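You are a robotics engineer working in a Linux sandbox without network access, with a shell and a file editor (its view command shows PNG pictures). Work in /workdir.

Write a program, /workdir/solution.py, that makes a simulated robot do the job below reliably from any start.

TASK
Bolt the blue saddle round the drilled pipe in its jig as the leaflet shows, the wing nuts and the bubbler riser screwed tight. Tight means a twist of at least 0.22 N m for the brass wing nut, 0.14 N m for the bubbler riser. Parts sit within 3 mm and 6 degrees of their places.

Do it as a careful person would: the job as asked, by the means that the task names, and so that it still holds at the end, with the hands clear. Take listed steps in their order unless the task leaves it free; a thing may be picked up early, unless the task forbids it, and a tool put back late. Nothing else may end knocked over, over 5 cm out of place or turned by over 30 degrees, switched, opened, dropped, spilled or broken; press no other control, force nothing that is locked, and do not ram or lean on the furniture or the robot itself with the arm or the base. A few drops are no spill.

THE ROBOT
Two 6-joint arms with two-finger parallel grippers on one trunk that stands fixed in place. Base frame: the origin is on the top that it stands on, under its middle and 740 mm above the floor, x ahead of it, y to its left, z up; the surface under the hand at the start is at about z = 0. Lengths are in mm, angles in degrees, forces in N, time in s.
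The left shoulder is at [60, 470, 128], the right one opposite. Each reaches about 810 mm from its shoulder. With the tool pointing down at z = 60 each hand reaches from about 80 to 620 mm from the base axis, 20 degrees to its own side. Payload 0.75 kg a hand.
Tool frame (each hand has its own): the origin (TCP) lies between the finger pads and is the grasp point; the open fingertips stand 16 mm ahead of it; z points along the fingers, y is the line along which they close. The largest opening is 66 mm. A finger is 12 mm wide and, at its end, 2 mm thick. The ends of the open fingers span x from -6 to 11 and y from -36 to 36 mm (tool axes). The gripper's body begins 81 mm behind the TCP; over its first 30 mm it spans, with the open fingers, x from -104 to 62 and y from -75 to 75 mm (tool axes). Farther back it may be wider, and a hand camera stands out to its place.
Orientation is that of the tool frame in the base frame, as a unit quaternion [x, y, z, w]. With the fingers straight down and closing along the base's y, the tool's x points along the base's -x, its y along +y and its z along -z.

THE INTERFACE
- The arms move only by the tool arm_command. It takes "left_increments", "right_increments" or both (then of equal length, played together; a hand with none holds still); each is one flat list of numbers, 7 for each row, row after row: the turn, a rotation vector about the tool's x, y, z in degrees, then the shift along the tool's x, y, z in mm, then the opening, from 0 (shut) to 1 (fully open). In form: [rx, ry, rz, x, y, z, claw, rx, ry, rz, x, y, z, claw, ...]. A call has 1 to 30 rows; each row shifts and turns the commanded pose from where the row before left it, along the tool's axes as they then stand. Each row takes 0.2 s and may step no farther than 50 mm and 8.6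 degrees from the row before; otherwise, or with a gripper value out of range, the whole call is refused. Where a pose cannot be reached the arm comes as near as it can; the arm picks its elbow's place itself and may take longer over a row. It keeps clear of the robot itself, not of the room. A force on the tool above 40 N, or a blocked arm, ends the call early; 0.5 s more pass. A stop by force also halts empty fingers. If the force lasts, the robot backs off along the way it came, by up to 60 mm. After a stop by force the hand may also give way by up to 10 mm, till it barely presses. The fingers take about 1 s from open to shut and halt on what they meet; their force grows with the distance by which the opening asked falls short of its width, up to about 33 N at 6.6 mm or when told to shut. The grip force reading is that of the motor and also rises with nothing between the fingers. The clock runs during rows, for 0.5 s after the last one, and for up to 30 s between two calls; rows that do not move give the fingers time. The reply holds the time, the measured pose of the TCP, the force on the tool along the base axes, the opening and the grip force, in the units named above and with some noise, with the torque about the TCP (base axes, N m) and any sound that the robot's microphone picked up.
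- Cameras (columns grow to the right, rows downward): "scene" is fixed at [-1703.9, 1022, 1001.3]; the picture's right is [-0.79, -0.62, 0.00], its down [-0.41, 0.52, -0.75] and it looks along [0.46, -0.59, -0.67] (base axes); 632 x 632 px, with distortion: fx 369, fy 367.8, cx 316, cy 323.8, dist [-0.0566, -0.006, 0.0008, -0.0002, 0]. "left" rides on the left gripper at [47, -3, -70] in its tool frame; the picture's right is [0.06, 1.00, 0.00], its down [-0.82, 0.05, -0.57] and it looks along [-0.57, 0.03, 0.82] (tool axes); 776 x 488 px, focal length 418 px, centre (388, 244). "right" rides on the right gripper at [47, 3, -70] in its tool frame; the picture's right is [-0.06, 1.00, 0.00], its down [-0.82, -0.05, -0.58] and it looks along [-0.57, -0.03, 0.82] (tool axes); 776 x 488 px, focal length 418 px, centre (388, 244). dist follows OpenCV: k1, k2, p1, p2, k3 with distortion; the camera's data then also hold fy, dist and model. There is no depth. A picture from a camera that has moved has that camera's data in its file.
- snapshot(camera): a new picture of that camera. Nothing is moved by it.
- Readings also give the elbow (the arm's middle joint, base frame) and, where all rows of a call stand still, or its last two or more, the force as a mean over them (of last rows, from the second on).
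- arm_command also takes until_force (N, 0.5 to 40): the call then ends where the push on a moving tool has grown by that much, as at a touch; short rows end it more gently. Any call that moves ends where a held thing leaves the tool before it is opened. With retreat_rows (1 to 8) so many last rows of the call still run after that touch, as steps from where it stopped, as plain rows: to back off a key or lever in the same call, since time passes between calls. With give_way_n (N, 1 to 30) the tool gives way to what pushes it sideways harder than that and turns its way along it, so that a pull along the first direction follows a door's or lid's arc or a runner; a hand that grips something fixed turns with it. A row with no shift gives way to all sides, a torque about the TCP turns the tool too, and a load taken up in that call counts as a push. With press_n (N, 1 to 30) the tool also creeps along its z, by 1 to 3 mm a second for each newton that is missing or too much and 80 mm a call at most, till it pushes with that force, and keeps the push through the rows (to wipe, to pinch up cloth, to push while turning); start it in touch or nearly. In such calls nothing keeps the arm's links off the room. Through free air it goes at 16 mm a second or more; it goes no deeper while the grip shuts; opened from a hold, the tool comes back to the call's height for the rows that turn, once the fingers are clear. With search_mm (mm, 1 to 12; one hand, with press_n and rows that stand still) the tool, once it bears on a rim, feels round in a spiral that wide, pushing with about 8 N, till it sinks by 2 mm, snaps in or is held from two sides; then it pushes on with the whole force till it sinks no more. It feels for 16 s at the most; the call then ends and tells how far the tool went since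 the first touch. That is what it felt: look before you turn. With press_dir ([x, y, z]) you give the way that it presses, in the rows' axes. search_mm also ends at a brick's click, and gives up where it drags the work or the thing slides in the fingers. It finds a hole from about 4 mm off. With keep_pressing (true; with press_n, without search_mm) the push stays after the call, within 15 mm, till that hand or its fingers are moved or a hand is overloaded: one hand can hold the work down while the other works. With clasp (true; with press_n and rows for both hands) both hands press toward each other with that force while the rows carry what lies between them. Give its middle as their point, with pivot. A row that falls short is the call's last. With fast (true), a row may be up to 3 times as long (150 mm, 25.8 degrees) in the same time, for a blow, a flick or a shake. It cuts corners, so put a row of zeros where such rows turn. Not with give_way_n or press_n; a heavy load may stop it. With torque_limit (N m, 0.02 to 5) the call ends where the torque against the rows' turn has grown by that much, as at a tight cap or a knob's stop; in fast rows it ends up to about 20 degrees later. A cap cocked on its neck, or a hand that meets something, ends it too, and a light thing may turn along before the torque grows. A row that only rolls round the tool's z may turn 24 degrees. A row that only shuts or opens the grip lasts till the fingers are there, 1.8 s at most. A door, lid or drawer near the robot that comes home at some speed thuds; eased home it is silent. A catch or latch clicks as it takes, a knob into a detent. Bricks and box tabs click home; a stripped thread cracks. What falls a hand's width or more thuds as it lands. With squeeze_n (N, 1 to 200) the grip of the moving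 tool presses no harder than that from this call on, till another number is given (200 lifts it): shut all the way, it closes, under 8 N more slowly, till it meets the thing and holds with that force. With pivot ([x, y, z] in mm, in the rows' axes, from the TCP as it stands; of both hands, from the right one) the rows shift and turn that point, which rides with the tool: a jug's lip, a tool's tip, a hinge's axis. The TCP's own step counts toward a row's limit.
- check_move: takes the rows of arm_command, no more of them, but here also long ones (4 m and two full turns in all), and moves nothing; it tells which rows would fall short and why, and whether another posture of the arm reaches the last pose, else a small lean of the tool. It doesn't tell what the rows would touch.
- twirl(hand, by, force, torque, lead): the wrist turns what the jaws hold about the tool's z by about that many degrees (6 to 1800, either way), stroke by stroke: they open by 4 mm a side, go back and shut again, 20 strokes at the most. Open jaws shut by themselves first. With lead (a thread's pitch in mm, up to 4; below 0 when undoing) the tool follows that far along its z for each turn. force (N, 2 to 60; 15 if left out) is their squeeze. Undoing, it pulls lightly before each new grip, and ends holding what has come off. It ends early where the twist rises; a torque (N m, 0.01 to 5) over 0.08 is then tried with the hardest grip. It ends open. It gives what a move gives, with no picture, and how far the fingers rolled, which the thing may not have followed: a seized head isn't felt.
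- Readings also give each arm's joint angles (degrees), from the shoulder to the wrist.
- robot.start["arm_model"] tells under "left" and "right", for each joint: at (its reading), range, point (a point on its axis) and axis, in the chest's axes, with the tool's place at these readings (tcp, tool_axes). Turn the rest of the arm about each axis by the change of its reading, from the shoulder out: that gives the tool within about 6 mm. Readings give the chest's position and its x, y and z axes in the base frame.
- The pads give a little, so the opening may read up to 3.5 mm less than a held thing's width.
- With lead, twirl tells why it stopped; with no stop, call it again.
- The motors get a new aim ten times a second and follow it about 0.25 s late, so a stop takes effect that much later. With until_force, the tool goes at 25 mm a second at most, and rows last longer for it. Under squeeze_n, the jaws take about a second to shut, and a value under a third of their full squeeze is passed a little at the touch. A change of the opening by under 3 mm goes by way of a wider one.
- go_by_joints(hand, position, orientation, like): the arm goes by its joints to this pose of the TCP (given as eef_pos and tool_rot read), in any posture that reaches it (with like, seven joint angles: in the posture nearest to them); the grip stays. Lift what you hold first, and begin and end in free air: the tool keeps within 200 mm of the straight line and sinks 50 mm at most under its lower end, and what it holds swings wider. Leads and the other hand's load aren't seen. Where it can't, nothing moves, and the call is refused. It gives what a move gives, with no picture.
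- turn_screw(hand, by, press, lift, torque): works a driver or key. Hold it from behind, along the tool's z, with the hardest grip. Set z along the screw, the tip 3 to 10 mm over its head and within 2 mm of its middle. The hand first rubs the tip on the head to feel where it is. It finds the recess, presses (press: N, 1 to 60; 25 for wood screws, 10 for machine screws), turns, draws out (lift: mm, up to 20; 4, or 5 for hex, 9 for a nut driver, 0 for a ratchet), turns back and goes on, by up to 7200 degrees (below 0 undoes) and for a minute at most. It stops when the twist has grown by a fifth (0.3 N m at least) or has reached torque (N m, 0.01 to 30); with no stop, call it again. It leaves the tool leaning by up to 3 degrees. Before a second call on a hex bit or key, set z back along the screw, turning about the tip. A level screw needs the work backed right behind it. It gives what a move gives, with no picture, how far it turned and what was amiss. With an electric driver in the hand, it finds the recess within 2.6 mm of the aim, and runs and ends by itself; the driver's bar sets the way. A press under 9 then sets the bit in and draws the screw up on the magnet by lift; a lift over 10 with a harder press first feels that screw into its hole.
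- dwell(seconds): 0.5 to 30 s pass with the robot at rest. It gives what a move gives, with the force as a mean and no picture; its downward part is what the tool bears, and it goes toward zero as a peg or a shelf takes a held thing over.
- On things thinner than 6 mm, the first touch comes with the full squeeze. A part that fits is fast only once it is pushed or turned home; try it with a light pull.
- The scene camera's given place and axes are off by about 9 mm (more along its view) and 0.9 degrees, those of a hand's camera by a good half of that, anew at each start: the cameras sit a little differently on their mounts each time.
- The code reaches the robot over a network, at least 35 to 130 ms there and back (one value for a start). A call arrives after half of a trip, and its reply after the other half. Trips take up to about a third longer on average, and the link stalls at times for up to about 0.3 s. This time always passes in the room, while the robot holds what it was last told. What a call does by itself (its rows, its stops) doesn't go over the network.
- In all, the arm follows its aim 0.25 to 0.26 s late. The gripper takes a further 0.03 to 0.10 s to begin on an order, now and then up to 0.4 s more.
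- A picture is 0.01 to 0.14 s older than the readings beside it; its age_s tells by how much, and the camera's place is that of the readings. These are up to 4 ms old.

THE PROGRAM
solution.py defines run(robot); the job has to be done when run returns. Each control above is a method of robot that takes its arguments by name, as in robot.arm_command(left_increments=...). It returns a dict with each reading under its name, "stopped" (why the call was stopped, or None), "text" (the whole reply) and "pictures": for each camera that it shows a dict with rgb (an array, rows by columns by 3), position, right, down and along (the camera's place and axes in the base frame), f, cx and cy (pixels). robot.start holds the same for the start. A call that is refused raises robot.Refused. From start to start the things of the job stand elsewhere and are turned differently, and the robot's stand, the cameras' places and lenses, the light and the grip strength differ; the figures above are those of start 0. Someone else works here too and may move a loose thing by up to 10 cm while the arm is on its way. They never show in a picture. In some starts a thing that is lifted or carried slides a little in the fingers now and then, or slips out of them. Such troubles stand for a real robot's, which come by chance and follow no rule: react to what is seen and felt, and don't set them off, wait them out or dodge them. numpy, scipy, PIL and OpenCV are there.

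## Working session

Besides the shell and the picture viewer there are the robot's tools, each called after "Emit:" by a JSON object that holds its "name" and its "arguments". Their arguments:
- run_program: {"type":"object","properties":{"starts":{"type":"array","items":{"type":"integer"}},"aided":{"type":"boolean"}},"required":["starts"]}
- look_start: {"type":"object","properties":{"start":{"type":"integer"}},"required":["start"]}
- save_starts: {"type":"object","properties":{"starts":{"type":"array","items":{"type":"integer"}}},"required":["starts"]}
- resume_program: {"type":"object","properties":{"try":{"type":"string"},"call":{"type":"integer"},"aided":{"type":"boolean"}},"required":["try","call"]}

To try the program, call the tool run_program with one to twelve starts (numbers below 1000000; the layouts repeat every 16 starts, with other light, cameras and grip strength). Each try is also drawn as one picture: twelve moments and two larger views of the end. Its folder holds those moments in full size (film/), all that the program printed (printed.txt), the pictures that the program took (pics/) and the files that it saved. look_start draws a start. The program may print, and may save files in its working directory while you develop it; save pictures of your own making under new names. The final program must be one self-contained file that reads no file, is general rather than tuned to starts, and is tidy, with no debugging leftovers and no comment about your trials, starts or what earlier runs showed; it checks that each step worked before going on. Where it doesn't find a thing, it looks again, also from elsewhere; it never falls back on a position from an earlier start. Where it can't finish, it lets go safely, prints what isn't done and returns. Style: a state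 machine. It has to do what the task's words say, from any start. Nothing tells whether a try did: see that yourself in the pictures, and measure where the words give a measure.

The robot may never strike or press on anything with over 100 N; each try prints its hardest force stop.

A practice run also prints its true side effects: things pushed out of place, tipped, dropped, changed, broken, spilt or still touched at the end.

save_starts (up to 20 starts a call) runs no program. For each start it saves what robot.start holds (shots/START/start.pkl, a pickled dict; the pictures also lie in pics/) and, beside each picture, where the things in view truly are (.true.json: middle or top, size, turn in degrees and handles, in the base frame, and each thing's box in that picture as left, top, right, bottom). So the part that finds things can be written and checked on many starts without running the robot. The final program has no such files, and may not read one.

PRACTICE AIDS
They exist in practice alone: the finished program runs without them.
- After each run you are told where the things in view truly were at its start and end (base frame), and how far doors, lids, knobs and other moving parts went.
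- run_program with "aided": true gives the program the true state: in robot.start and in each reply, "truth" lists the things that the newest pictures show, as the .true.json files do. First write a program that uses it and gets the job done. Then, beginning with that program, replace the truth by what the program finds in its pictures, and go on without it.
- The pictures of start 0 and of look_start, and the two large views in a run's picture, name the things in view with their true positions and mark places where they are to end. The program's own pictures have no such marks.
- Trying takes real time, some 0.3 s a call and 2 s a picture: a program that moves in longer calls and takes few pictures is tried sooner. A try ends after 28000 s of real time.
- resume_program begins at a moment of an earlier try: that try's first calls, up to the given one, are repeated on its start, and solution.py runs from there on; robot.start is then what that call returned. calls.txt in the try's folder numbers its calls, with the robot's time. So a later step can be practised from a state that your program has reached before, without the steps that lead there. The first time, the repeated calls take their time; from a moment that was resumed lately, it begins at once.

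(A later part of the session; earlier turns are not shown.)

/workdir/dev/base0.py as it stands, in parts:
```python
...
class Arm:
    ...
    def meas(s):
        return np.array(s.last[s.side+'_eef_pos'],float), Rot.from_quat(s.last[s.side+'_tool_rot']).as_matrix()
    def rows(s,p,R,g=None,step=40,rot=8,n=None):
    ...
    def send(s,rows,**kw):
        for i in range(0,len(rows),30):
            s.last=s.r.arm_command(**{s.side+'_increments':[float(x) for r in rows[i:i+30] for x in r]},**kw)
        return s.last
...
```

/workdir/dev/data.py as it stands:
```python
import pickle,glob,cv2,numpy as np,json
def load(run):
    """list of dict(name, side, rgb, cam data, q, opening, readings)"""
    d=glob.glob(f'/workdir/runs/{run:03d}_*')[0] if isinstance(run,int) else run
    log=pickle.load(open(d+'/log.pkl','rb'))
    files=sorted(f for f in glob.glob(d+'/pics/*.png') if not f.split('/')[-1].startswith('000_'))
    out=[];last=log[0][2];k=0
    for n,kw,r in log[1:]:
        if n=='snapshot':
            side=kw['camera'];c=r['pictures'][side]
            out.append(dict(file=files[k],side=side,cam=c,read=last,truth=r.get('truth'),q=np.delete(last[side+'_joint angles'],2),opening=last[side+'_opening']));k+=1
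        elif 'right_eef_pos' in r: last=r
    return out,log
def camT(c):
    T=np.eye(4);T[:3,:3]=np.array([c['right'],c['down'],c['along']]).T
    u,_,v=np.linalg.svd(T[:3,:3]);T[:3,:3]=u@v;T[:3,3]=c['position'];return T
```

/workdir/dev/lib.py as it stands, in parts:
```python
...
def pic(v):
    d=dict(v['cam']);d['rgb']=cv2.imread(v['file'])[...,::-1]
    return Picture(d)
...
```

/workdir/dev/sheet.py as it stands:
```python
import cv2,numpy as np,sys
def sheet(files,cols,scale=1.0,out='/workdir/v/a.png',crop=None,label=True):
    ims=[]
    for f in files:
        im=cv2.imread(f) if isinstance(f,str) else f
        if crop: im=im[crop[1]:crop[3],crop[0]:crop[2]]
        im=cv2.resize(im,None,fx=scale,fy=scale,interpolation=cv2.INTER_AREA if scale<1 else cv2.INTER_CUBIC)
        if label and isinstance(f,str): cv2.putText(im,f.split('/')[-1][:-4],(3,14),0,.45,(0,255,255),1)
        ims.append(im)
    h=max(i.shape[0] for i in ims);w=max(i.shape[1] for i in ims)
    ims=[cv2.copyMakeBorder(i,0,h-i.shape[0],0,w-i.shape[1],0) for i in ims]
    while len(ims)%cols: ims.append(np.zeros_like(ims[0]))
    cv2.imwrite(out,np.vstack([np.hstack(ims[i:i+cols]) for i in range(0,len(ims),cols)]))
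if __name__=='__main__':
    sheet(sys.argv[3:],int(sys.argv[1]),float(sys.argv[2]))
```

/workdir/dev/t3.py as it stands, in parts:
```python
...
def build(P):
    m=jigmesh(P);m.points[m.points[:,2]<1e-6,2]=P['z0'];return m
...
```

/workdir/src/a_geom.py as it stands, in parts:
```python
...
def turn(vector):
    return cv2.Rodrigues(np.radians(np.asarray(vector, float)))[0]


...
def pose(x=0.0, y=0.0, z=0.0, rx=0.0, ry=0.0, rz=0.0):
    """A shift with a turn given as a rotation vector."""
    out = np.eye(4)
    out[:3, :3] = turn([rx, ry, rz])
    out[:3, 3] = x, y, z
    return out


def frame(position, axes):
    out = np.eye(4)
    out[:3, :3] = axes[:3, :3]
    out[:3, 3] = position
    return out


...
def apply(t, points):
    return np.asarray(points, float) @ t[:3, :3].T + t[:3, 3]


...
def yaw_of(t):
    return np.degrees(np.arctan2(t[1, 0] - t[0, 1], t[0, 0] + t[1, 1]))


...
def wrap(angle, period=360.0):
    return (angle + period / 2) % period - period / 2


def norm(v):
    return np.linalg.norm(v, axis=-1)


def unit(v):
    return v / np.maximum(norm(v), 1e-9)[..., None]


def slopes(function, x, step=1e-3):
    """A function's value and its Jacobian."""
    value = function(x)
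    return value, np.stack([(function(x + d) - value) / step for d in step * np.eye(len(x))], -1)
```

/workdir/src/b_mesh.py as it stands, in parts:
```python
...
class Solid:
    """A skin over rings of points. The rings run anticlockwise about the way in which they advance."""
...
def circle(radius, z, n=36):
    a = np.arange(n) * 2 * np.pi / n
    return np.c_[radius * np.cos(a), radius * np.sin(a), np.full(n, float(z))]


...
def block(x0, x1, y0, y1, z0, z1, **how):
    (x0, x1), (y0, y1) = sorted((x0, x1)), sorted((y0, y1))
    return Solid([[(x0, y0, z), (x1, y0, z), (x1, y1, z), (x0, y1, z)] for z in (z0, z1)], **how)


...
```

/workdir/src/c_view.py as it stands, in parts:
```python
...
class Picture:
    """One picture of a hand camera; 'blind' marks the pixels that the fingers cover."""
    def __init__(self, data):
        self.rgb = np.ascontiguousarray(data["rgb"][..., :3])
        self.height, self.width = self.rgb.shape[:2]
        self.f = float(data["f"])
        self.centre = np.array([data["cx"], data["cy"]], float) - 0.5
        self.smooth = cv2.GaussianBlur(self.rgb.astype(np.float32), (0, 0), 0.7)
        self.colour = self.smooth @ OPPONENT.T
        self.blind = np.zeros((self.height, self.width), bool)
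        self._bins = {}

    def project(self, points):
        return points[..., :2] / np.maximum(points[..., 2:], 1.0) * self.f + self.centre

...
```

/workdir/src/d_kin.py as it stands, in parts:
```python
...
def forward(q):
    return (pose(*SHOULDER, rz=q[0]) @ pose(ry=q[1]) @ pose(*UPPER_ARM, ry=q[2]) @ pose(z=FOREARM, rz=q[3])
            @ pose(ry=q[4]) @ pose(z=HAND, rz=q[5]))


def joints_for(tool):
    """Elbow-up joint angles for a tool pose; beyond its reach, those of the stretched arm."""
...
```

View /workdir/v/a.png

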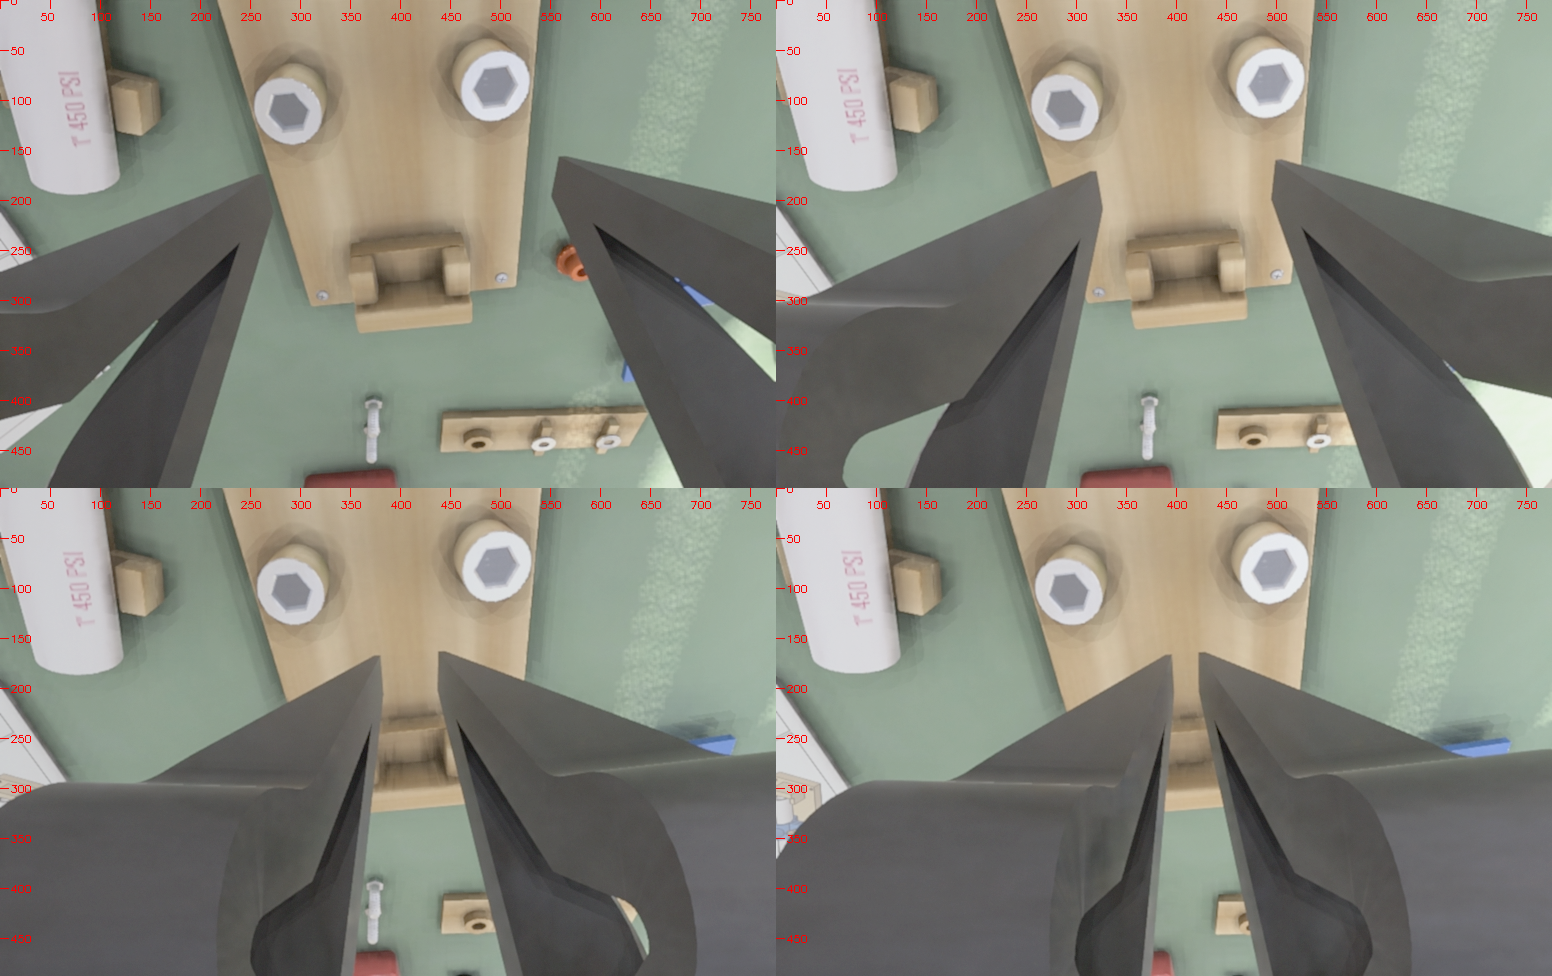

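```bash
cd /workdir; cat > dev/t7.py <<'EOF'
from lib import *
V,log=load(5);x,_=pickle.load(open('dev/cal_start1.pkl','rb'));X=CAMERA_MOUNT@pose(*x[5:11]);print(six(X))
p=pic(V[0])
def hit(u,y):
    r=X[:3,:3]@p.ray(u);return X[:3,3]+r*(y-X[1,3])/r[1]
def tri(obs):
    A=[];b=[]
    for u,o,s in obs:
        r=X[:3,:3]@p.ray(u);c=X[:3,3].copy();r[1]*=s;c[1]=c[1]*s-o/2;r=unit(r);M=np.eye(3)-np.outer(r,r);A.append(M);b.append(M@c)
    return np.linalg.lstsq(np.concatenate(A),np.concatenate(b),rcond=None)[0]
print('A',tri([((559,156),66,1),((500,160),39.9,1),((438,164),13.1,1),((264,174),66,-1),((321,171),39.9,-1),((380,168),13.1,-1)]))
print('B',tri([((552,195),66,1),((496,199),39.9,1),((438,202),13.1,1),((273,211),66,-1),((327,208),39.9,-1),((383,205),13.1,-1)]))
print('far',hit((684,488),33),hit((191,488),-33))
print('knuckle',tri([((690,262),13.1,1),((664,266),6,1),((140,294),13.1,-1),((170,292),6,-1)]))
for y in (33,):
  print('near',hit((776,254),33),hit((75,310),-33))
EOF
python3 dev/t7.py
```

```text
[ 48.29  -1.85 -70.33 -26.79 -28.62  90.29]
A [ 9.05 -0.22 15.17]
B [-0.48 -0.21 15.06]
far [-11.13  33.   -44.18] [-11.22 -33.   -42.36]
knuckle [  8.76  33.45 -23.26]
near [ 22.78  33.   -38.83] [ 22.4  -33.   -41.78]
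```

```bash
cd /workdir; cat > dev/t8.py <<'EOF'
from lib import *
def tool(r,s='right'): return frame(r[s+'_eef_pos'],Rotation.from_quat(r[s+'_tool_rot']).as_matrix())
D=[]
for run in (4,5):
    V,log=load(run);c=tool(log[0][2]);qprev=joints_for(c)
    for n,kw,r in log:
        if n!='arm_command' or 'right_increments' not in kw: continue
        if 'out of reach' in r['text']: break
        rows=np.reshape(kw['right_increments'],(-1,7));us=[joints_for(c)]
        for w in rows: c=c@pose(*w[3:6],*w[:3]);us.append(joints_for(c))
        us=np.array(us);q=joints_for(tool(r));hold=0
        while hold<len(rows) and not rows[-1-hold,:6].any(): hold+=1
        if hold==len(rows): continue
        k=len(us)-1-hold;vel=us[k]-us[k-1];tot=us[k]-us[max(0,k-3)]
        w=tool(r)[:3,3]-200*tool(r)[:3,2]-SHOULDER
        if norm(rows[:,3:6].sum(0))>5: D.append(np.r_[us[-1]-q,vel,tot,q,norm(w[:2]),hold])
D=np.array(D);print(len(D))
img=np.full((600,1500,3),255,np.uint8)
for j in range(6):
    ox,oy=(j%3)*500,(j//3)*300
    for y in range(-2,3): cv2.line(img,(ox,oy+150-int(y*55)),(ox+480,oy+150-int(y*55)),(200,200,200))
    cv2.putText(img,f'q{j+1} lead vs radius 200..600',(ox+5,oy+15),0,.5,(0,0,0))
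    for d in D:
        if abs(d[12+j])>1.5 and d[6+j]*d[12+j]>0: cv2.circle(img,(int(ox+(d[24]-200)*1.15),int(oy+150-d[j]*55)),4,(0,0,255) if d[12+j]>0 else (255,0,0),-1 if d[25] else 1)
cv2.imwrite('v/a.png',img)
EOF
python3 dev/t8.py
```

```text
78
```

View /workdir/v/a.png

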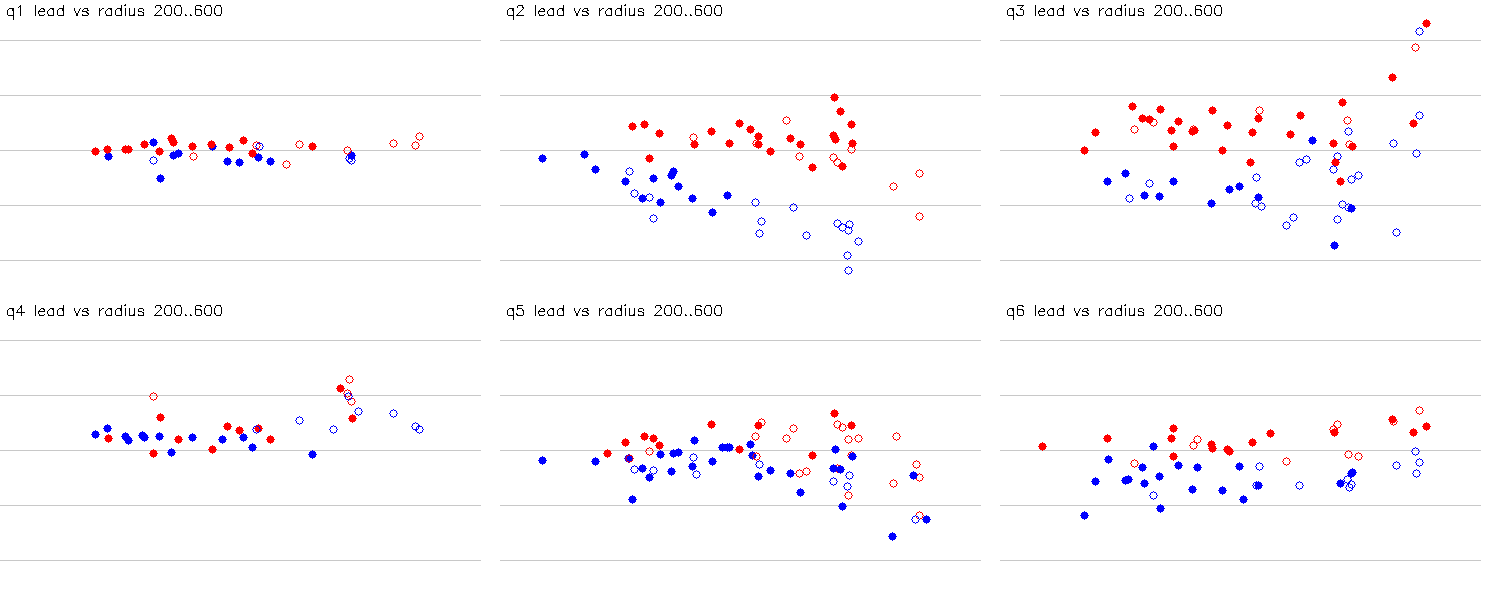

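```bash
cd /workdir
cat > src/e_arm.py <<'EOF'
# ---------------------------------------------------------------- the arm

FULL_OPENING = 66.0
DOWN = np.diag([-1.0, 1.0, -1.0, 1.0])


class Trouble(Exception):
    """A step did not work out."""


def finger_solids(opening):
    """Both fingers in the tool frame: the tapered blades first, then their knuckles."""
    blades, knuckles = [], []
    for side in (-1, 1):
        rings = []
        for z, back, front, thick in ((-42.0, -11.1, 22.6, 28.3), (15.1, -0.5, 9.05, 1.75)):
            y0, y1 = sorted(side * (opening / 2 + y) for y in (-0.2, thick))
            rings.append([(back, y0, z), (front, y0, z), (front, y1, z), (back, y1, z)])
        blades.append(Solid(rings, lines={0: 0.0}))
        knuckles.append(block(-11, 25.5, side * opening / 2, side * (opening / 2 + 45), -55, -42, trust=0))
    return blades + knuckles


class Arm:
    """The right arm. Poses given to it and taken from it are true ones: the calibration is applied here.

    The joints stick, so each is commanded past its goal by a lead that depends on the way it moves.
    """

    def __init__(self, robot):
        self.robot = robot
        self.offsets, self.mount = np.zeros(6), CAMERA_MOUNT
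        camera = self.camera_as_read(robot.start["pictures"]["right"])
        self.bias = (camera @ inv(CAMERA_MOUNT))[:3, 3] - robot.start["right_eef_pos"]
        self.take(robot.start)
        self.command, self.claw = self.read, self.opening
        self.learned = np.zeros((2, 6))

    @staticmethod
    def camera_as_read(data):
        u, _, v = np.linalg.svd(np.array([data["right"], data["down"], data["along"]], float).T)
        return frame(data["position"], u @ v)

    def take(self, reply):
        self.reply = reply
        self.read = frame(self.bias + reply["right_eef_pos"], Rotation.from_quat(reply["right_tool_rot"]).as_matrix())
        self.opening = reply["right_opening"]

    @property
    def q(self):
        return joints_for(self.read) + self.offsets

    @property
    def tool(self):
        return forward(self.q)

    def look(self):
        data = self.robot.snapshot(camera="right")["pictures"]["right"]
        self.read = self.camera_as_read(data) @ inv(CAMERA_MOUNT)
        return self.develop(data, self.opening)

    def develop(self, data, opening):
        picture = Picture(data)
        picture.q_read = joints_for(self.camera_as_read(data) @ inv(CAMERA_MOUNT))
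        picture.opening = opening
        self.register(picture)
        return picture

    def register(self, picture, margin=4):
        """Give the picture its true pose and mark what the fingers cover."""
        picture.tool = forward(picture.q_read + self.offsets)
        picture.camera = picture.tool @ self.mount
        picture.view = inv(picture.camera)
        mask = np.zeros(picture.blind.shape, np.uint8)
        for solid in finger_solids(picture.opening):
            corners = picture.project(apply(inv(self.mount), solid.rings.reshape(-1, 3)))
            cv2.fillConvexPoly(mask, cv2.convexHull(np.rint(corners).astype(np.int32)), 1)
        picture.set_blind(cv2.dilate(mask, cv2.getStructuringElement(cv2.MORPH_ELLIPSE, (2 * margin + 1,) * 2)) > 0)

    def lead(self, q, way):
        reach = (306 * np.sin(np.radians(q[1] + 11.3)) + FOREARM * np.sin(np.radians(q[1] + q[2]))) / 100
        rising = np.array([0.25, 0.25, 0.55, 0.25, 0.25, 0.25]) + self.learned[1]
        falling = np.array([-0.25, min(-0.2, 0.9 - 0.47 * reach), -0.6, -0.25, -0.25, -0.25]) + self.learned[0]
        return np.where(way > 0, rising, falling)

    def path(self, start, goal, step, swing):
        """Evenly spaced poses up to goal; the roll goes the way that stays within the wrist's range."""
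        axis = np.cross(start[:3, 2], goal[:3, 2])
        tip = np.degrees(np.arctan2(norm(axis), start[:3, 2] @ goal[:3, 2])) * unit(axis)
        roll = yaw_of((turn(tip) @ start[:3, :3]).T @ goal[:3, :3])
        wrist = joints_for(goal)[5] - joints_for(start)[5]
        roll = wrist + wrap(roll - wrist)
        shift = goal[:3, 3] - start[:3, 3]
        count = max(1, int(np.ceil(max(norm(shift) / step, np.hypot(norm(tip), roll) / swing))))
        return [frame(start[:3, 3] + k * shift, turn(k * tip) @ start[:3, :3] @ turn([0, 0, k * roll]))
                for k in np.arange(1, count + 1) / count]

    def send(self, commands, claw=None, hold=0, **options):
        """Play commanded poses, given as they would be read."""
        self.claw = self.claw if claw is None else claw
        grip = float(np.clip(self.claw / FULL_OPENING, 0, 1))
        longer = 3 if options.get("fast") else 1
        rows = []
        for command in commands:
            step = six(inv(self.command) @ command)
            pieces = int(max(norm(step[:3]) / 49.5, norm(step[3:]) / 8.5) / longer) + 1
            for k in range(pieces, 0, -1):
                step = six(inv(self.command) @ command) / k
                rows.append([*step[3:], *step[:3], grip])
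                self.command = self.command @ pose(*step)
        rows += [[0.0] * 6 + [grip]] * hold
        for first in range(0, len(rows), 30):
            self.take(self.robot.arm_command(
                right_increments=[float(v) for row in rows[first:first + 30] for v in row], **options))
            if self.reply["stopped"] or "out of reach" in self.reply["text"]:
                self.command = self.read
                return False
        return True

    def follow(self, poses, claw=None, hold=0, learn=True, slack=0.03, **options):
        """Go through true poses, leading each joint by its friction."""
        at, aim = self.q, joints_for(self.command) + self.offsets
        way, commands = np.zeros(6), []
        for target in poses:
            q = joints_for(target)
            moving = np.abs(q - at) > slack
            way, at = np.where(moving, np.sign(q - at), way), np.where(moving, q, at)
            aim = np.where(moving, q + self.lead(q, way), aim)
            commands.append(forward(np.clip(aim - self.offsets, JOINT_LOW + 0.5, JOINT_HIGH - 0.5)))
        done = self.send(commands, claw, hold, **options)
        if done and learn:
            for j in np.flatnonzero(way):
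                self.learned[int(way[j] > 0), j] += np.clip(at[j] - self.q[j], -0.5, 0.5)
            self.learned = np.clip(self.learned, -1.2, 1.2)
        return done

    def move(self, *goals, step=40.0, swing=7.5, **how):
        poses, start = [], self.tool
        for goal in goals:
            poses += self.path(start, goal, step, swing)
            start = goal
        return self.follow(poses, **how)
EOF
python3 - <<'EOF'
s=open('/workdir/src/c_view.py').read()
s=s.replace('''        self.blind = np.zeros((self.height, self.width), bool)
        self._bins = {}
''','''        self.set_blind(np.zeros((self.height, self.width), bool))

    def set_blind(self, mask):
        self.blind, self._bins = mask, {}
''')
open('/workdir/src/c_view.py','w').write(s)
EOF
cat > dev/wrap.py <<'EOF'


# ======== dev wrapper
import pickle, contextlib, traceback, time as _time
np.set_printoptions(suppress=True, linewidth=200, precision=2)
class Log:
    def __init__(s,r): s.r=r; s.start=r.start; s.log=[('start',{},s.strip(r.start))]; s.Refused=r.Refused; s.truth={}; s.note(r.start)
    def note(s,d):
        if d.get('truth'): s.last_truth=d['truth']
    def strip(s,d): return {k:({c:{a:b for a,b in p.items() if a!='rgb'} for c,p in v.items()} if k=='pictures' else v) for k,v in d.items()}
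    def __getattr__(s,n):
        if n=='last_truth': return []
        def f(**kw):
            d=getattr(s.r,n)(**kw); s.log.append((n,kw,s.strip(d))); s.note(d); return d
        return f
_body=globals().get('body') or run
def run(robot):
    robot=Log(robot);globals()['LOG']=robot
    try:
        with open('out.txt','w') as f, contextlib.redirect_stdout(f):
            try: _body(robot)
            except Exception: traceback.print_exc(file=f); raise
    finally: pickle.dump(robot.log,open('log.pkl','wb'))
    print(''.join(open('out.txt').readlines()[-2:])[-300:])
EOF
cat > dev/build.py <<'EOF'
import glob,sys
"""build.py final | dev | exp file"""
parts=[open(f).read().strip('\n') for f in sorted(glob.glob('/workdir/src/*.py'))]
s='\n\n\n'.join(parts)+'\n'
if sys.argv[1]!='final':
    for f in sys.argv[2:]: s+='\n\n'+open(f).read()
    s+=open('/workdir/dev/wrap.py').read()
compile(s,'solution.py','exec')
open('/workdir/solution.py','w').write(s)
EOF
cat > dev/x1.py <<'EOF'
def body(robot):
    A=Arm(robot);rng=np.random.default_rng(1)
    def gbj(T):
        r=robot.go_by_joints(hand='right',position=[float(v) for v in T[:3,3]-A.bias],orientation=[float(v) for v in Rotation.from_matrix(T[:3,:3]).as_quat()])
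        A.take(r);A.command=T;print('gbj',r['time_s'],gap(A.read,T),joints_for(T)-joints_for(A.read),[l for l in r['text'].split('\n') if not l.startswith(('left_','right_','chest','time_s'))])
    gbj(pose(300,-190,250)@DOWN);gbj(pose(300,-190,150,rz=120)@DOWN);gbj(pose(300,-190,153,rz=120)@DOWN);gbj(pose(300,-190,150,rz=-60)@DOWN)
    for i in range(10):
        P=[300,-190] if i<7 else [350,-20]
        T=pose(P[0]+rng.uniform(-40,40),P[1]+rng.uniform(-40,40),110,rz=rng.uniform(-30,120))@DOWN
        A.move(pose(z=40)@T);print('t',A.reply['time_s'],'up',gap(A.tool,pose(z=40)@T))
        A.move(T,step=8);print('  dn',gap(A.tool,T),'dq',joints_for(T)-A.q)
        for k in range(6):
            A.follow([T]);print('    ',gap(A.tool,T),'dq',joints_for(T)-A.q,A.reply['right_wrist_force'])
        print('  learned',A.learned.ravel())
        for k in range(1,5):
            A.move(pose(z=-2*k)@T,step=1);print('   -',gap(A.tool,pose(z=-2*k)@T))
EOF
python3 dev/build.py exp dev/x1.py
```

```text
(no output)
```

Emit:
{"name": "run_program", "arguments": {"starts": [9]}}

```text
start 9: the program ran to its end; ended at 138 s after 124 calls; force stops 0; side effects: none; picture: runs/006_start9/film.png
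truly, at the start (base frame, mm): lower saddle half middle [175.0, -68.0, 10.0], turned 18.0 degrees; drilled pipe middle [437.0, -463.0, 17.0], turned -79.0 degrees; saddle outlet middle [76.0, -314.0, 22.0], turned 13.0 degrees; bubbler riser middle [260.0, -335.0, 44.0], turned -7.0 degrees; valve leaflet middle [629.0, 460.0, 133.0], turned -90.0 degrees; torn diaphragm middle [440.0, 330.0, 16.0], turned -90.0 degrees; test gauge middle [245.0, -600.0, 44.0], turned -90.0 degrees; green valve bonnet middle [350.0, 650.0, 29.0], turned -90.0 degrees; tray middle [380.0, 225.0, 12.0], turned -90.0 degrees; new diaphragm middle [270.0, 245.0, 16.0], turned -90.0 degrees; pipe rest middle [425.0, -190.0, 11.0], turned -90.0 degrees; pump parts board middle [160.0, -600.0, 10.0], turned -90.0 degrees; pump leaflet middle [459.0, -835.0, 133.0], turned -90.0 degrees
truly, at the end (base frame, mm): lower saddle half middle [175.0, -68.0, 10.0], turned 18.0 degrees; drilled pipe middle [437.0, -463.0, 17.0], turned -79.0 degrees; saddle outlet middle [76.0, -314.0, 22.0], turned 13.0 degrees; saddle washer middle [303.0, 60.0, 17.0], turned -75.0 degrees; saddle washer middle [357.0, 74.0, 17.0], turned -75.0 degrees; bubbler riser middle [260.0, -335.0, 44.0], turned -7.0 degrees; washer board middle [357.0, 74.0, 8.0], turned -75.0 degrees; pipe rest middle [425.0, -190.0, 11.0], turned -90.0 degrees; saddle leaflet middle [622.0, -88.0, 133.0], turned -90.0 degrees; tray middle [380.0, 225.0, 12.0], turned -90.0 degrees; valve leaflet middle [629.0, 460.0, 133.0], turned -90.0 degrees; torn diaphragm middle [440.0, 330.0, 16.0], turned -90.0 degrees; green valve bonnet middle [350.0, 650.0, 29.0], turned -90.0 degrees; new diaphragm middle [270.0, 245.0, 16.0], turned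 -90.0 degrees
   - [ 0.72  0.2   0.07 -0.16 -0.04 -0.42]
   - [-1.08 -0.6  -1.23  0.03  0.25 -0.17]
```

```bash
cd /workdir; head -56 runs/006*/out.txt | cut -c1-220; tail -26 runs/006*/out.txt| cut -c1-150
```

```text
gbj 1.7 [ 0.57 -0.55 -2.13 -0.46  0.34  0.23] [ 0.1  -0.35  0.02  0.04 -0.24  0.33] []
gbj 4.0 [ 0.57 -0.75 -1.83 -0.45  0.13 -0.93] [ 0.04 -0.32  0.05  0.2  -0.16 -0.94] []
gbj 4.8 [-1.23 -1.35 -5.83 -0.68  0.66 -0.26] [ 0.02 -0.54 -0.47 -0.06  0.07 -0.22] []
gbj 7.9 [-1.23 -0.75 -4.13 -0.52  0.7   0.67] [ 0.03 -0.49 -0.2  -0.19 -0.17  0.74] []
t 10.1 up [-1.08 -1.98 -6.23 -0.99  0.65 -0.34]
  dn [-3.68 -1.48 -2.83 -0.3   0.6   0.35] dq [-0.15  0.05 -0.65 -0.31 -0.    0.31]
     [-0.08 -0.18 -1.33  0.01  0.11  0.  ] dq [ 0.06 -0.09 -0.14 -0.1   0.17  0.09] [-2.6, -3.1, -0.8]
     [ 0.12 -0.68 -0.73 -0.33  0.14 -0.11] dq [ 0.03 -0.18  0.1   0.1  -0.27 -0.12] [-1.1, -0.7, -2.4]
     [-1.38  0.12 -2.23 -0.12 -0.11  0.11] dq [-0.25 -0.03 -0.41  0.17  0.41 -0.19] [4.3, 3.3, -0.3]
     [-0.98  1.12 -0.43 -0.01 -0.11  0.47] dq [-0.26 -0.04 -0.03  0.1   0.13  0.17] [-1.3, -1.6, -2.7]
     [ 0.32  0.02 -0.53  0.11 -0.01  0.11] dq [ 0.07 -0.01 -0.09 -0.07  0.2   0.2 ] [-0.4, -0.6, -2.6]
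     [ 0.52 -0.28 -0.33 -0.13 -0.22  0.  ] dq [-0.04 -0.02 -0.04  0.27  0.09 -0.13] [0.5, 0.1, -1.8]
  learned [-0.14 -0.27 -0.5   0.35  0.4  -0.06 -0.01 -0.54 -0.91 -0.12 -0.02  0.04]
   - [ 0.92 -0.88  0.37 -0.1   0.24  0.  ]
   - [1.12 0.12 1.47 0.12 0.11 0.  ]
   - [-0.08  0.12 -0.73  0.12  0.11  0.  ]
   - [-0.98  0.52  0.07 -0.11  0.01  0.  ]
t 22.8 up [ 0.08  0.71 -1.23 -0.38  0.48 -0.4 ]
  dn [-0.92 -0.49  0.87 -0.    0.    0.11] dq [-0.04  0.23 -0.14  0.   -0.09  0.07]
     [-0.12  0.51 -1.13  0.03 -0.11  0.11] dq [-0.09 -0.06 -0.15  0.06  0.31 -0.01] [-1.7, -1.9, 0.0]
     [ 0.68 -0.39  1.57  0.24 -0.41 -0.4 ] dq [ 0.06  0.35 -0.15  0.12  0.27 -0.38] [1.0, 1.6, -1.7]
     [ 0.18  0.51  0.67  0.32 -0.26 -0.03] dq [-0.01  0.21 -0.15 -0.05  0.35 -0.03] [-2.2, -2.3, 0.3]
     [-1.02 -0.09 -0.73 -0.29  0.15  0.22] dq [-0.15 -0.1  -0.02  0.11 -0.19  0.03] [-2.8, -2.4, 0.1]
     [ 0.68 -0.39  0.07 -0.08 -0.14 -0.25] dq [ 0.03 -0.    0.02  0.17  0.03 -0.28] [-0.1, 0.9, -2.5]
     [-0.02  0.91  1.27  0.21 -0.3  -0.03] dq [-0.13  0.2  -0.01  0.06  0.17 -0.19] [1.4, -0.2, -1.1]
  learned [ 0.02 -0.42 -0.51  0.21  0.1  -0.33 -0.08 -0.42 -0.57 -0.03  0.07 -0.08]
   - [-1.12  0.61 -1.23 -0.07  0.22  0.22]
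   - [ 0.28  0.61 -1.13  0.   -0.   -0.14]
   - [ 0.98 -0.79  0.37 -0.19 -0.18 -0.25]
   - [-0.02 -0.49 -0.33  0.03 -0.11  0.33]
t 35.1 up [-0.55  0.52 -0.23 -0.2   0.15 -0.23]
  dn [-0.35 -0.08  0.57  0.   -0.    0.28] dq [-0.03  0.09 -0.01  0.   -0.08  0.25]
     [-1.05 -0.48 -3.03 -0.51  0.52  0.28] dq [-0.06 -0.46  0.   -0.01 -0.27  0.23] [-0.4, -0.2, -0.2]
     [-0.45  0.62 -0.93  0.    0.26 -0.23] dq [-0.02 -0.19  0.07 -0.2  -0.06 -0.18] [2.1, 1.9, -1.0]
     [ 0.15  1.12  1.67  0.46 -0.41  0.18] dq [-0.09  0.33 -0.11 -0.03  0.4   0.1 ] [3.2, 3.3, -0.9]
     [ 0.25  0.52  1.87  0.41 -0.31  0.18] dq [ 0.01  0.34 -0.08 -0.07  0.25  0.21] [-2.4, -0.9, -1.5]
     [ 0.45 -1.18 -0.83 -0.36  0.21  0.02] dq [ 0.12 -0.21  0.11  0.11 -0.3   0.11] [-2.8, -2.1, -1.2]
     [ 0.75 -0.78 -0.63 -0.15  0.05 -0.33] dq [ 0.13 -0.13  0.04  0.07 -0.06 -0.23] [3.3, 3.1, -0.5]
  learned [-0.1  -0.58 -0.3   0.29  0.31 -0.19 -0.08 -0.7  -0.81 -0.01 -0.25 -0.13]
   - [ 0.45  0.32  1.47 -0.05 -0.15 -0.23]
   - [ 0.05  0.22 -0.23  0.36 -0.21  0.38]
   - [ 0.95  0.62  1.27  0.46 -0.41  0.02]
   - [-0.25 -0.88 -1.43 -0.25  0.26 -0.08]
t 47.4 up [ 0.26 -0.23 -1.23 -0.1  -0.05  0.31]
  dn [-0.24  0.37  0.17  0.16  0.2  -0.31] dq [ 0.08 -0.01  0.04 -0.28 -0.02 -0.13]
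     [-0.24 -0.23 -1.33 -0.31  0.11 -0.05] dq [-0.06 -0.23  0.02  0.09 -0.11 -0.14] [0.5, 1.1, 1.9]
     [-0.14 -1.23  0.57 -0.21 -0.1   0.21] dq [-0.02  0.16 -0.09  0.21 -0.19  0.11] [2.5, 3.9, 0.2]
     [ 0.36 -0.53 -0.43 -0.21 -0.1  -0.31] dq [-0.01 -0.06 -0.01  0.21 -0.05 -0.4 ] [-2.9, -3.7, -0.2]
     [ 0.06  0.17 -0.03  0.05  0.15 -0.31] dq [ 0.08 -0.06  0.07 -0.17 -0.05 -0.16] [1.0, 0.6, -1.7]
     [ 0.66  0.37  1.07  0.2  -0.16 -0.05] dq [ 0.04  0.11  0.07  0.02  0.07 -0.01] [2.0, 3.3, 0.2]
     [-0.64 -1.23 -0.13 -0.2   0.16  0.1 ] dq [ 0.03  0.07 -0.12 -0.02 -0.21  0.14] [-0.1, 0.3, 1.8]
  learned [-0.08 -0.46 -0.55  0.37  0.36 -0.29 -0.01 -0.41 -0.92 -0.01  0.03 -0.29]
   - [-0.94 -0.63 -1.63 -0.45  0.42  0.1 ]
   - [ 0.06  1.77  0.27  0.15 -0.05  0.21]
   - [ 0.36 -0.23  0.07  0.05 -0.1  -0.05]
   - [-0.24  0.37 -0.63  0.31  0.15 -0.15]
t 112.5 up [-3.57 -5.53 -9.53 -0.26  0.    0.15]
  dn [-0.87 -1.03 -5.53 -0.45  0.42 -0.  ] dq [ 0.02  0.02 -1.11 -0.08  0.48  0.  ]
     [-0.87 -0.83 -7.73 -0.55  0.62 -0.  ] dq [ 0.04 -0.31 -0.9  -0.2   0.4   0.02] [-4.3, -7.3, -2.5]
     [-0.27  0.57  6.07  0.56 -0.37 -0.1 ] dq [-0.05  0.64 -0.06 -0.02  0.09 -0.16] [6.0, 7.6, 0.9]
     [ 0.13 -0.33 -0.13 -0.16 -0.2  -0.1 ] dq [-0.06  0.1  -0.23  0.26  0.11 -0.12] [1.3, 1.2, 1.5]
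     [ 0.03 -1.03 -4.23 -0.66  0.32  0.25] dq [ 0.02 -0.66  0.45  0.12 -0.51  0.29] [-0.8, -0.6, 0.4]
     [-0.67 -2.03 -3.63 -0.91  0.58 -0.1 ] dq [ 0.05 -0.73  0.71  0.05 -1.05 -0.05] [4.9, 6.9, 0.4]
     [-1.67 -2.53 -1.93 -0.66  0.58 -0.1 ] dq [ 0.04  0.18 -0.73 -0.1  -0.32 -0.08] [-0.2, -0.9, -1.6]
  learned [-0.08 -0.27 -0.75  0.31  0.3  -0.12 -0.04 -0.53 -1.2  -0.1   0.12  0.04]
   - [-0.57  0.87  2.67  0.2  -0.16 -0.  ]
   - [ 0.13  1.07  0.17  0.25 -0.26  0.25]
   - [-0.17 -0.53 -0.83 -0.    0.    0.1 ]
   - [-0.87 -2.13 -2.83 -0.61  0.47 -0.26]
t 126.6 up [ 1.42  0.   -1.53 -0.39  0.24 -0.42]
  dn [-0.38 -0.4  -1.13 -0.23  0.28 -0.01] dq [ 0.03 -0.19  0.09 -0.11 -0.25  0.04]
     [ 0.12  0.4  -1.13 -0.22 -0.13  0.09] dq [-0.11 -0.21  0.15  0.23 -0.04 -0.05] [2.4, 2.8, -1.3]
     [ 0.42  0.6   1.17  0.42 -0.4  -0.01] dq [-0.04  0.32 -0.32  0.11  0.57 -0.07] [3.4, 5.8, -0.1]
     [ 2.02  1.2   3.77  0.42 -0.4  -0.01] dq [ 0.08  0.1   0.56  0.11 -0.08  0.05] [-3.6, -4.8, -1.5]
     [ 0.12  0.   -1.33 -0.04  0.16 -0.07] dq [ 0.06 -0.15 -0.   -0.11  0.04  0.  ] [1.1, 0.4, 0.9]
     [-1.28 -1.3  -1.73  0.03  0.26 -0.07] dq [ 0.05  0.25 -0.75 -0.23  0.39  0.01] [4.0, 5.3, 0.3]
     [-1.28 -1.2   0.57 -0.04  0.16 -0.07] dq [-0.    0.31 -0.41 -0.11 -0.01 -0.06] [-3.7, -4.9, -1.2]
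  learned [-0.06 -0.24 -1.1   0.22  0.53 -0.27 -0.01 -0.52 -0.78 -0.02  0.41 -0.08]
   - [ 0.92  1.4   0.97  0.01 -0.41  0.34]
   - [ 0.32 -0.3  -0.63 -0.25  0.03  0.25]
   - [ 0.72  0.2   0.07 -0.16 -0.04 -0.42]
   - [-1.08 -0.6  -1.23  0.03  0.25 -0.17]
```

```bash
cd /workdir; cat > dev/x2.py <<'EOF'
def body(robot):
    A=Arm(robot);rng=np.random.default_rng(1);D=[]
    def gbj(T):
        r=robot.go_by_joints(hand='right',position=[float(v) for v in T[:3,3]-A.bias],orientation=[float(v) for v in Rotation.from_matrix(T[:3,:3]).as_quat()])
        A.take(r);A.command=T
    def go(tag,us):
        A.send([forward(u) for u in us]);D.append((tag,us[-1],A.read,np.delete(A.reply['right_joint angles'],2),A.reply['right_wrist_force']))
    T=pose(300,-190,130,rz=40)@DOWN;gbj(T);q0=joints_for(T);u=q0.copy()
    for d in [.06]*25+[-.06]*45: u=u+d;go('step',[u])
    b=np.array([.27,.55,.58,.27,.27,.27])
    for tag,shape in [('dith10',[(-1)**k*2.2*(1-k/10) for k in range(11)]),('dith20',[(-1)**k*2.2*(1-k/20) for k in range(21)]),
                      ('dith2x',[(-1)**(k//2)*2.0*(1-(k//2)/10) for k in range(22)]),
                      ('rampup',[-2,-2]+list(np.linspace(-2,1,10))),('rampdn',[2,2]+list(np.linspace(2,-1,10))),('fastup',[-4,-4,-4,-1.5,1]),
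                      ('slowup',[-2,-2]+list(np.linspace(-2,1,26)))]:
        for i in range(9):
            t=q0+rng.uniform(-.6,.6,6);go(tag,[t+b*s for s in shape])
    pickle.dump(D,open('D.pkl','wb'))
EOF
python3 dev/build.py exp dev/x2.py
cat > dev/t9.py <<'EOF'
from lib import *
D=pickle.load(open(sorted(glob.glob('runs/*/D.pkl'))[-1],'rb'))
def fuse(read,qj):
    q=joints_for(read);v,J=slopes(lambda q:gap(forward(q),read),q)
    W=np.r_[[1/.15]*3,[1/.045]*3];A=np.r_[J*W[:,None],np.eye(6)/.06]
    return q+np.linalg.lstsq(A,np.r_[np.zeros(6),(qj-q)/.06],rcond=None)[0]
dq=np.mean([joints_for(d[2])-d[3] for d in D],0);print('dq',dq,np.std([joints_for(d[2])-d[3] for d in D],0))
Q=np.array([fuse(d[2],d[3]+dq) for d in D]);U=np.array([d[1] for d in D]);tags=np.array([d[0] for d in D])
s=tags=='step'
if s.any():
  img=np.full((560,1500,3),255,np.uint8)
  for j in range(6):
    ox,oy=(j%3)*500+250,(j//3)*280+140
    pts=np.c_[ox+(U[s,j]-U[s,j][0])*150,oy-(Q[s,j]-U[s,j][0])*110].astype(np.int32)
    cv2.line(img,(ox-180,oy+132),(ox+180,oy-132),(200,200,200));cv2.polylines(img,[pts],False,(0,0,255));[cv2.circle(img,tuple(map(int,p)),2,(0,0,0),-1) for p in pts]
  cv2.imwrite('v/a.png',img)
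for t in dict.fromkeys(tags):
    if t=='step': continue
    s=tags==t;E=np.array([gap(d[2],forward(d[1]))[:3] for d,k in zip(D,s) if k])
    print(f'{t:8}','u-q',(U-Q)[s].mean(0),'sd',(U-Q)[s].std(0),'xyz sd',E.std(0))
EOF
```

```text
(no output)
```

Emit:
{"name": "run_program", "arguments": {"starts": [9]}}

```text
start 9: the program ran to its end; ended at 295 s after 134 calls; force stops 0; side effects: none; picture: runs/007_start9/film.png
truly, at the start (base frame, mm): lower saddle half middle [175.0, -68.0, 10.0], turned 18.0 degrees; drilled pipe middle [437.0, -463.0, 17.0], turned -79.0 degrees; saddle outlet middle [76.0, -314.0, 22.0], turned 13.0 degrees; bubbler riser middle [260.0, -335.0, 44.0], turned -7.0 degrees; valve leaflet middle [629.0, 460.0, 133.0], turned -90.0 degrees; torn diaphragm middle [440.0, 330.0, 16.0], turned -90.0 degrees; test gauge middle [245.0, -600.0, 44.0], turned -90.0 degrees; green valve bonnet middle [350.0, 650.0, 29.0], turned -90.0 degrees; tray middle [380.0, 225.0, 12.0], turned -90.0 degrees; new diaphragm middle [270.0, 245.0, 16.0], turned -90.0 degrees; pipe rest middle [425.0, -190.0, 11.0], turned -90.0 degrees; pump parts board middle [160.0, -600.0, 10.0], turned -90.0 degrees; pump leaflet middle [459.0, -835.0, 133.0], turned -90.0 degrees
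truly, at the end (base frame, mm): lower saddle half middle [175.0, -68.0, 10.0], turned 18.0 degrees; drilled pipe middle [437.0, -463.0, 17.0], turned -79.0 degrees; saddle outlet middle [76.0, -314.0, 22.0], turned 13.0 degrees; saddle bolt middle [412.0, -85.0, 15.0], turned 51.0 degrees; saddle washer middle [303.0, 60.0, 17.0], turned -75.0 degrees; saddle bolt middle [486.0, -42.0, 15.0], turned -95.0 degrees; bubbler riser middle [260.0, -335.0, 44.0], turned -7.0 degrees; pipe rest middle [425.0, -190.0, 11.0], turned -90.0 degrees; valve leaflet middle [629.0, 460.0, 133.0], turned -90.0 degrees; washer board middle [357.0, 74.0, 8.0], turned -75.0 degrees; torn diaphragm middle [440.0, 330.0, 16.0], turned -90.0 degrees; green valve bonnet middle [350.0, 650.0, 29.0], turned -90.0 degrees; saddle leaflet middle [622.0, -88.0, 133.0], turned -90.0 degrees; tray middle [380.0, 225.0, 12.0], turned -90.0 degrees; new diaphragm middle [270.0, 245.0, 16.0], turned -90.0 degrees; test gauge middle [245.0, -600.0, 44.0], turned -90.0 degrees
```

```bash
cd /workdir; python3 dev/t9.py
```

```text
dq [-0.05  0.1  -0.03 -0.01 -0.11 -0.01] [0.04 0.05 0.06 0.06 0.07 0.07]
dith10   u-q [ 0.02 -0.88 -0.49  0.01  0.2   0.05] sd [0.08 0.11 0.17 0.11 0.15 0.11] xyz sd [0.77 0.68 1.15]
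dith20   u-q [ 0.03 -0.82 -0.44 -0.08 -0.01  0.02] sd [0.05 0.07 0.08 0.09 0.15 0.13] xyz sd [0.47 0.45 0.63]
dith2x   u-q [ 0.16 -0.73 -0.57 -0.04  0.1   0.24] sd [0.05 0.14 0.13 0.06 0.13 0.09] xyz sd [0.54 0.69 0.74]
rampup   u-q [ 0.34 -0.17  0.04  0.05  0.23  0.44] sd [0.1  0.08 0.13 0.07 0.1  0.13] xyz sd [0.43 0.6  0.52]
rampdn   u-q [-0.3  -1.39 -0.6  -0.04 -0.26 -0.38] sd [0.11 0.11 0.14 0.13 0.22 0.12] xyz sd [0.34 0.47 0.36]
fastup   u-q [ 0.09 -0.23  0.4   0.12 -0.15  0.24] sd [0.18 0.14 0.25 0.12 0.18 0.17] xyz sd [1.15 0.66 0.68]
slowup   u-q [ 0.61 -0.69  0.12  0.26  0.48  0.67] sd [0.32 0.22 0.13 0.06 0.34 0.35] xyz sd [2.06 1.   1.7 ]
```

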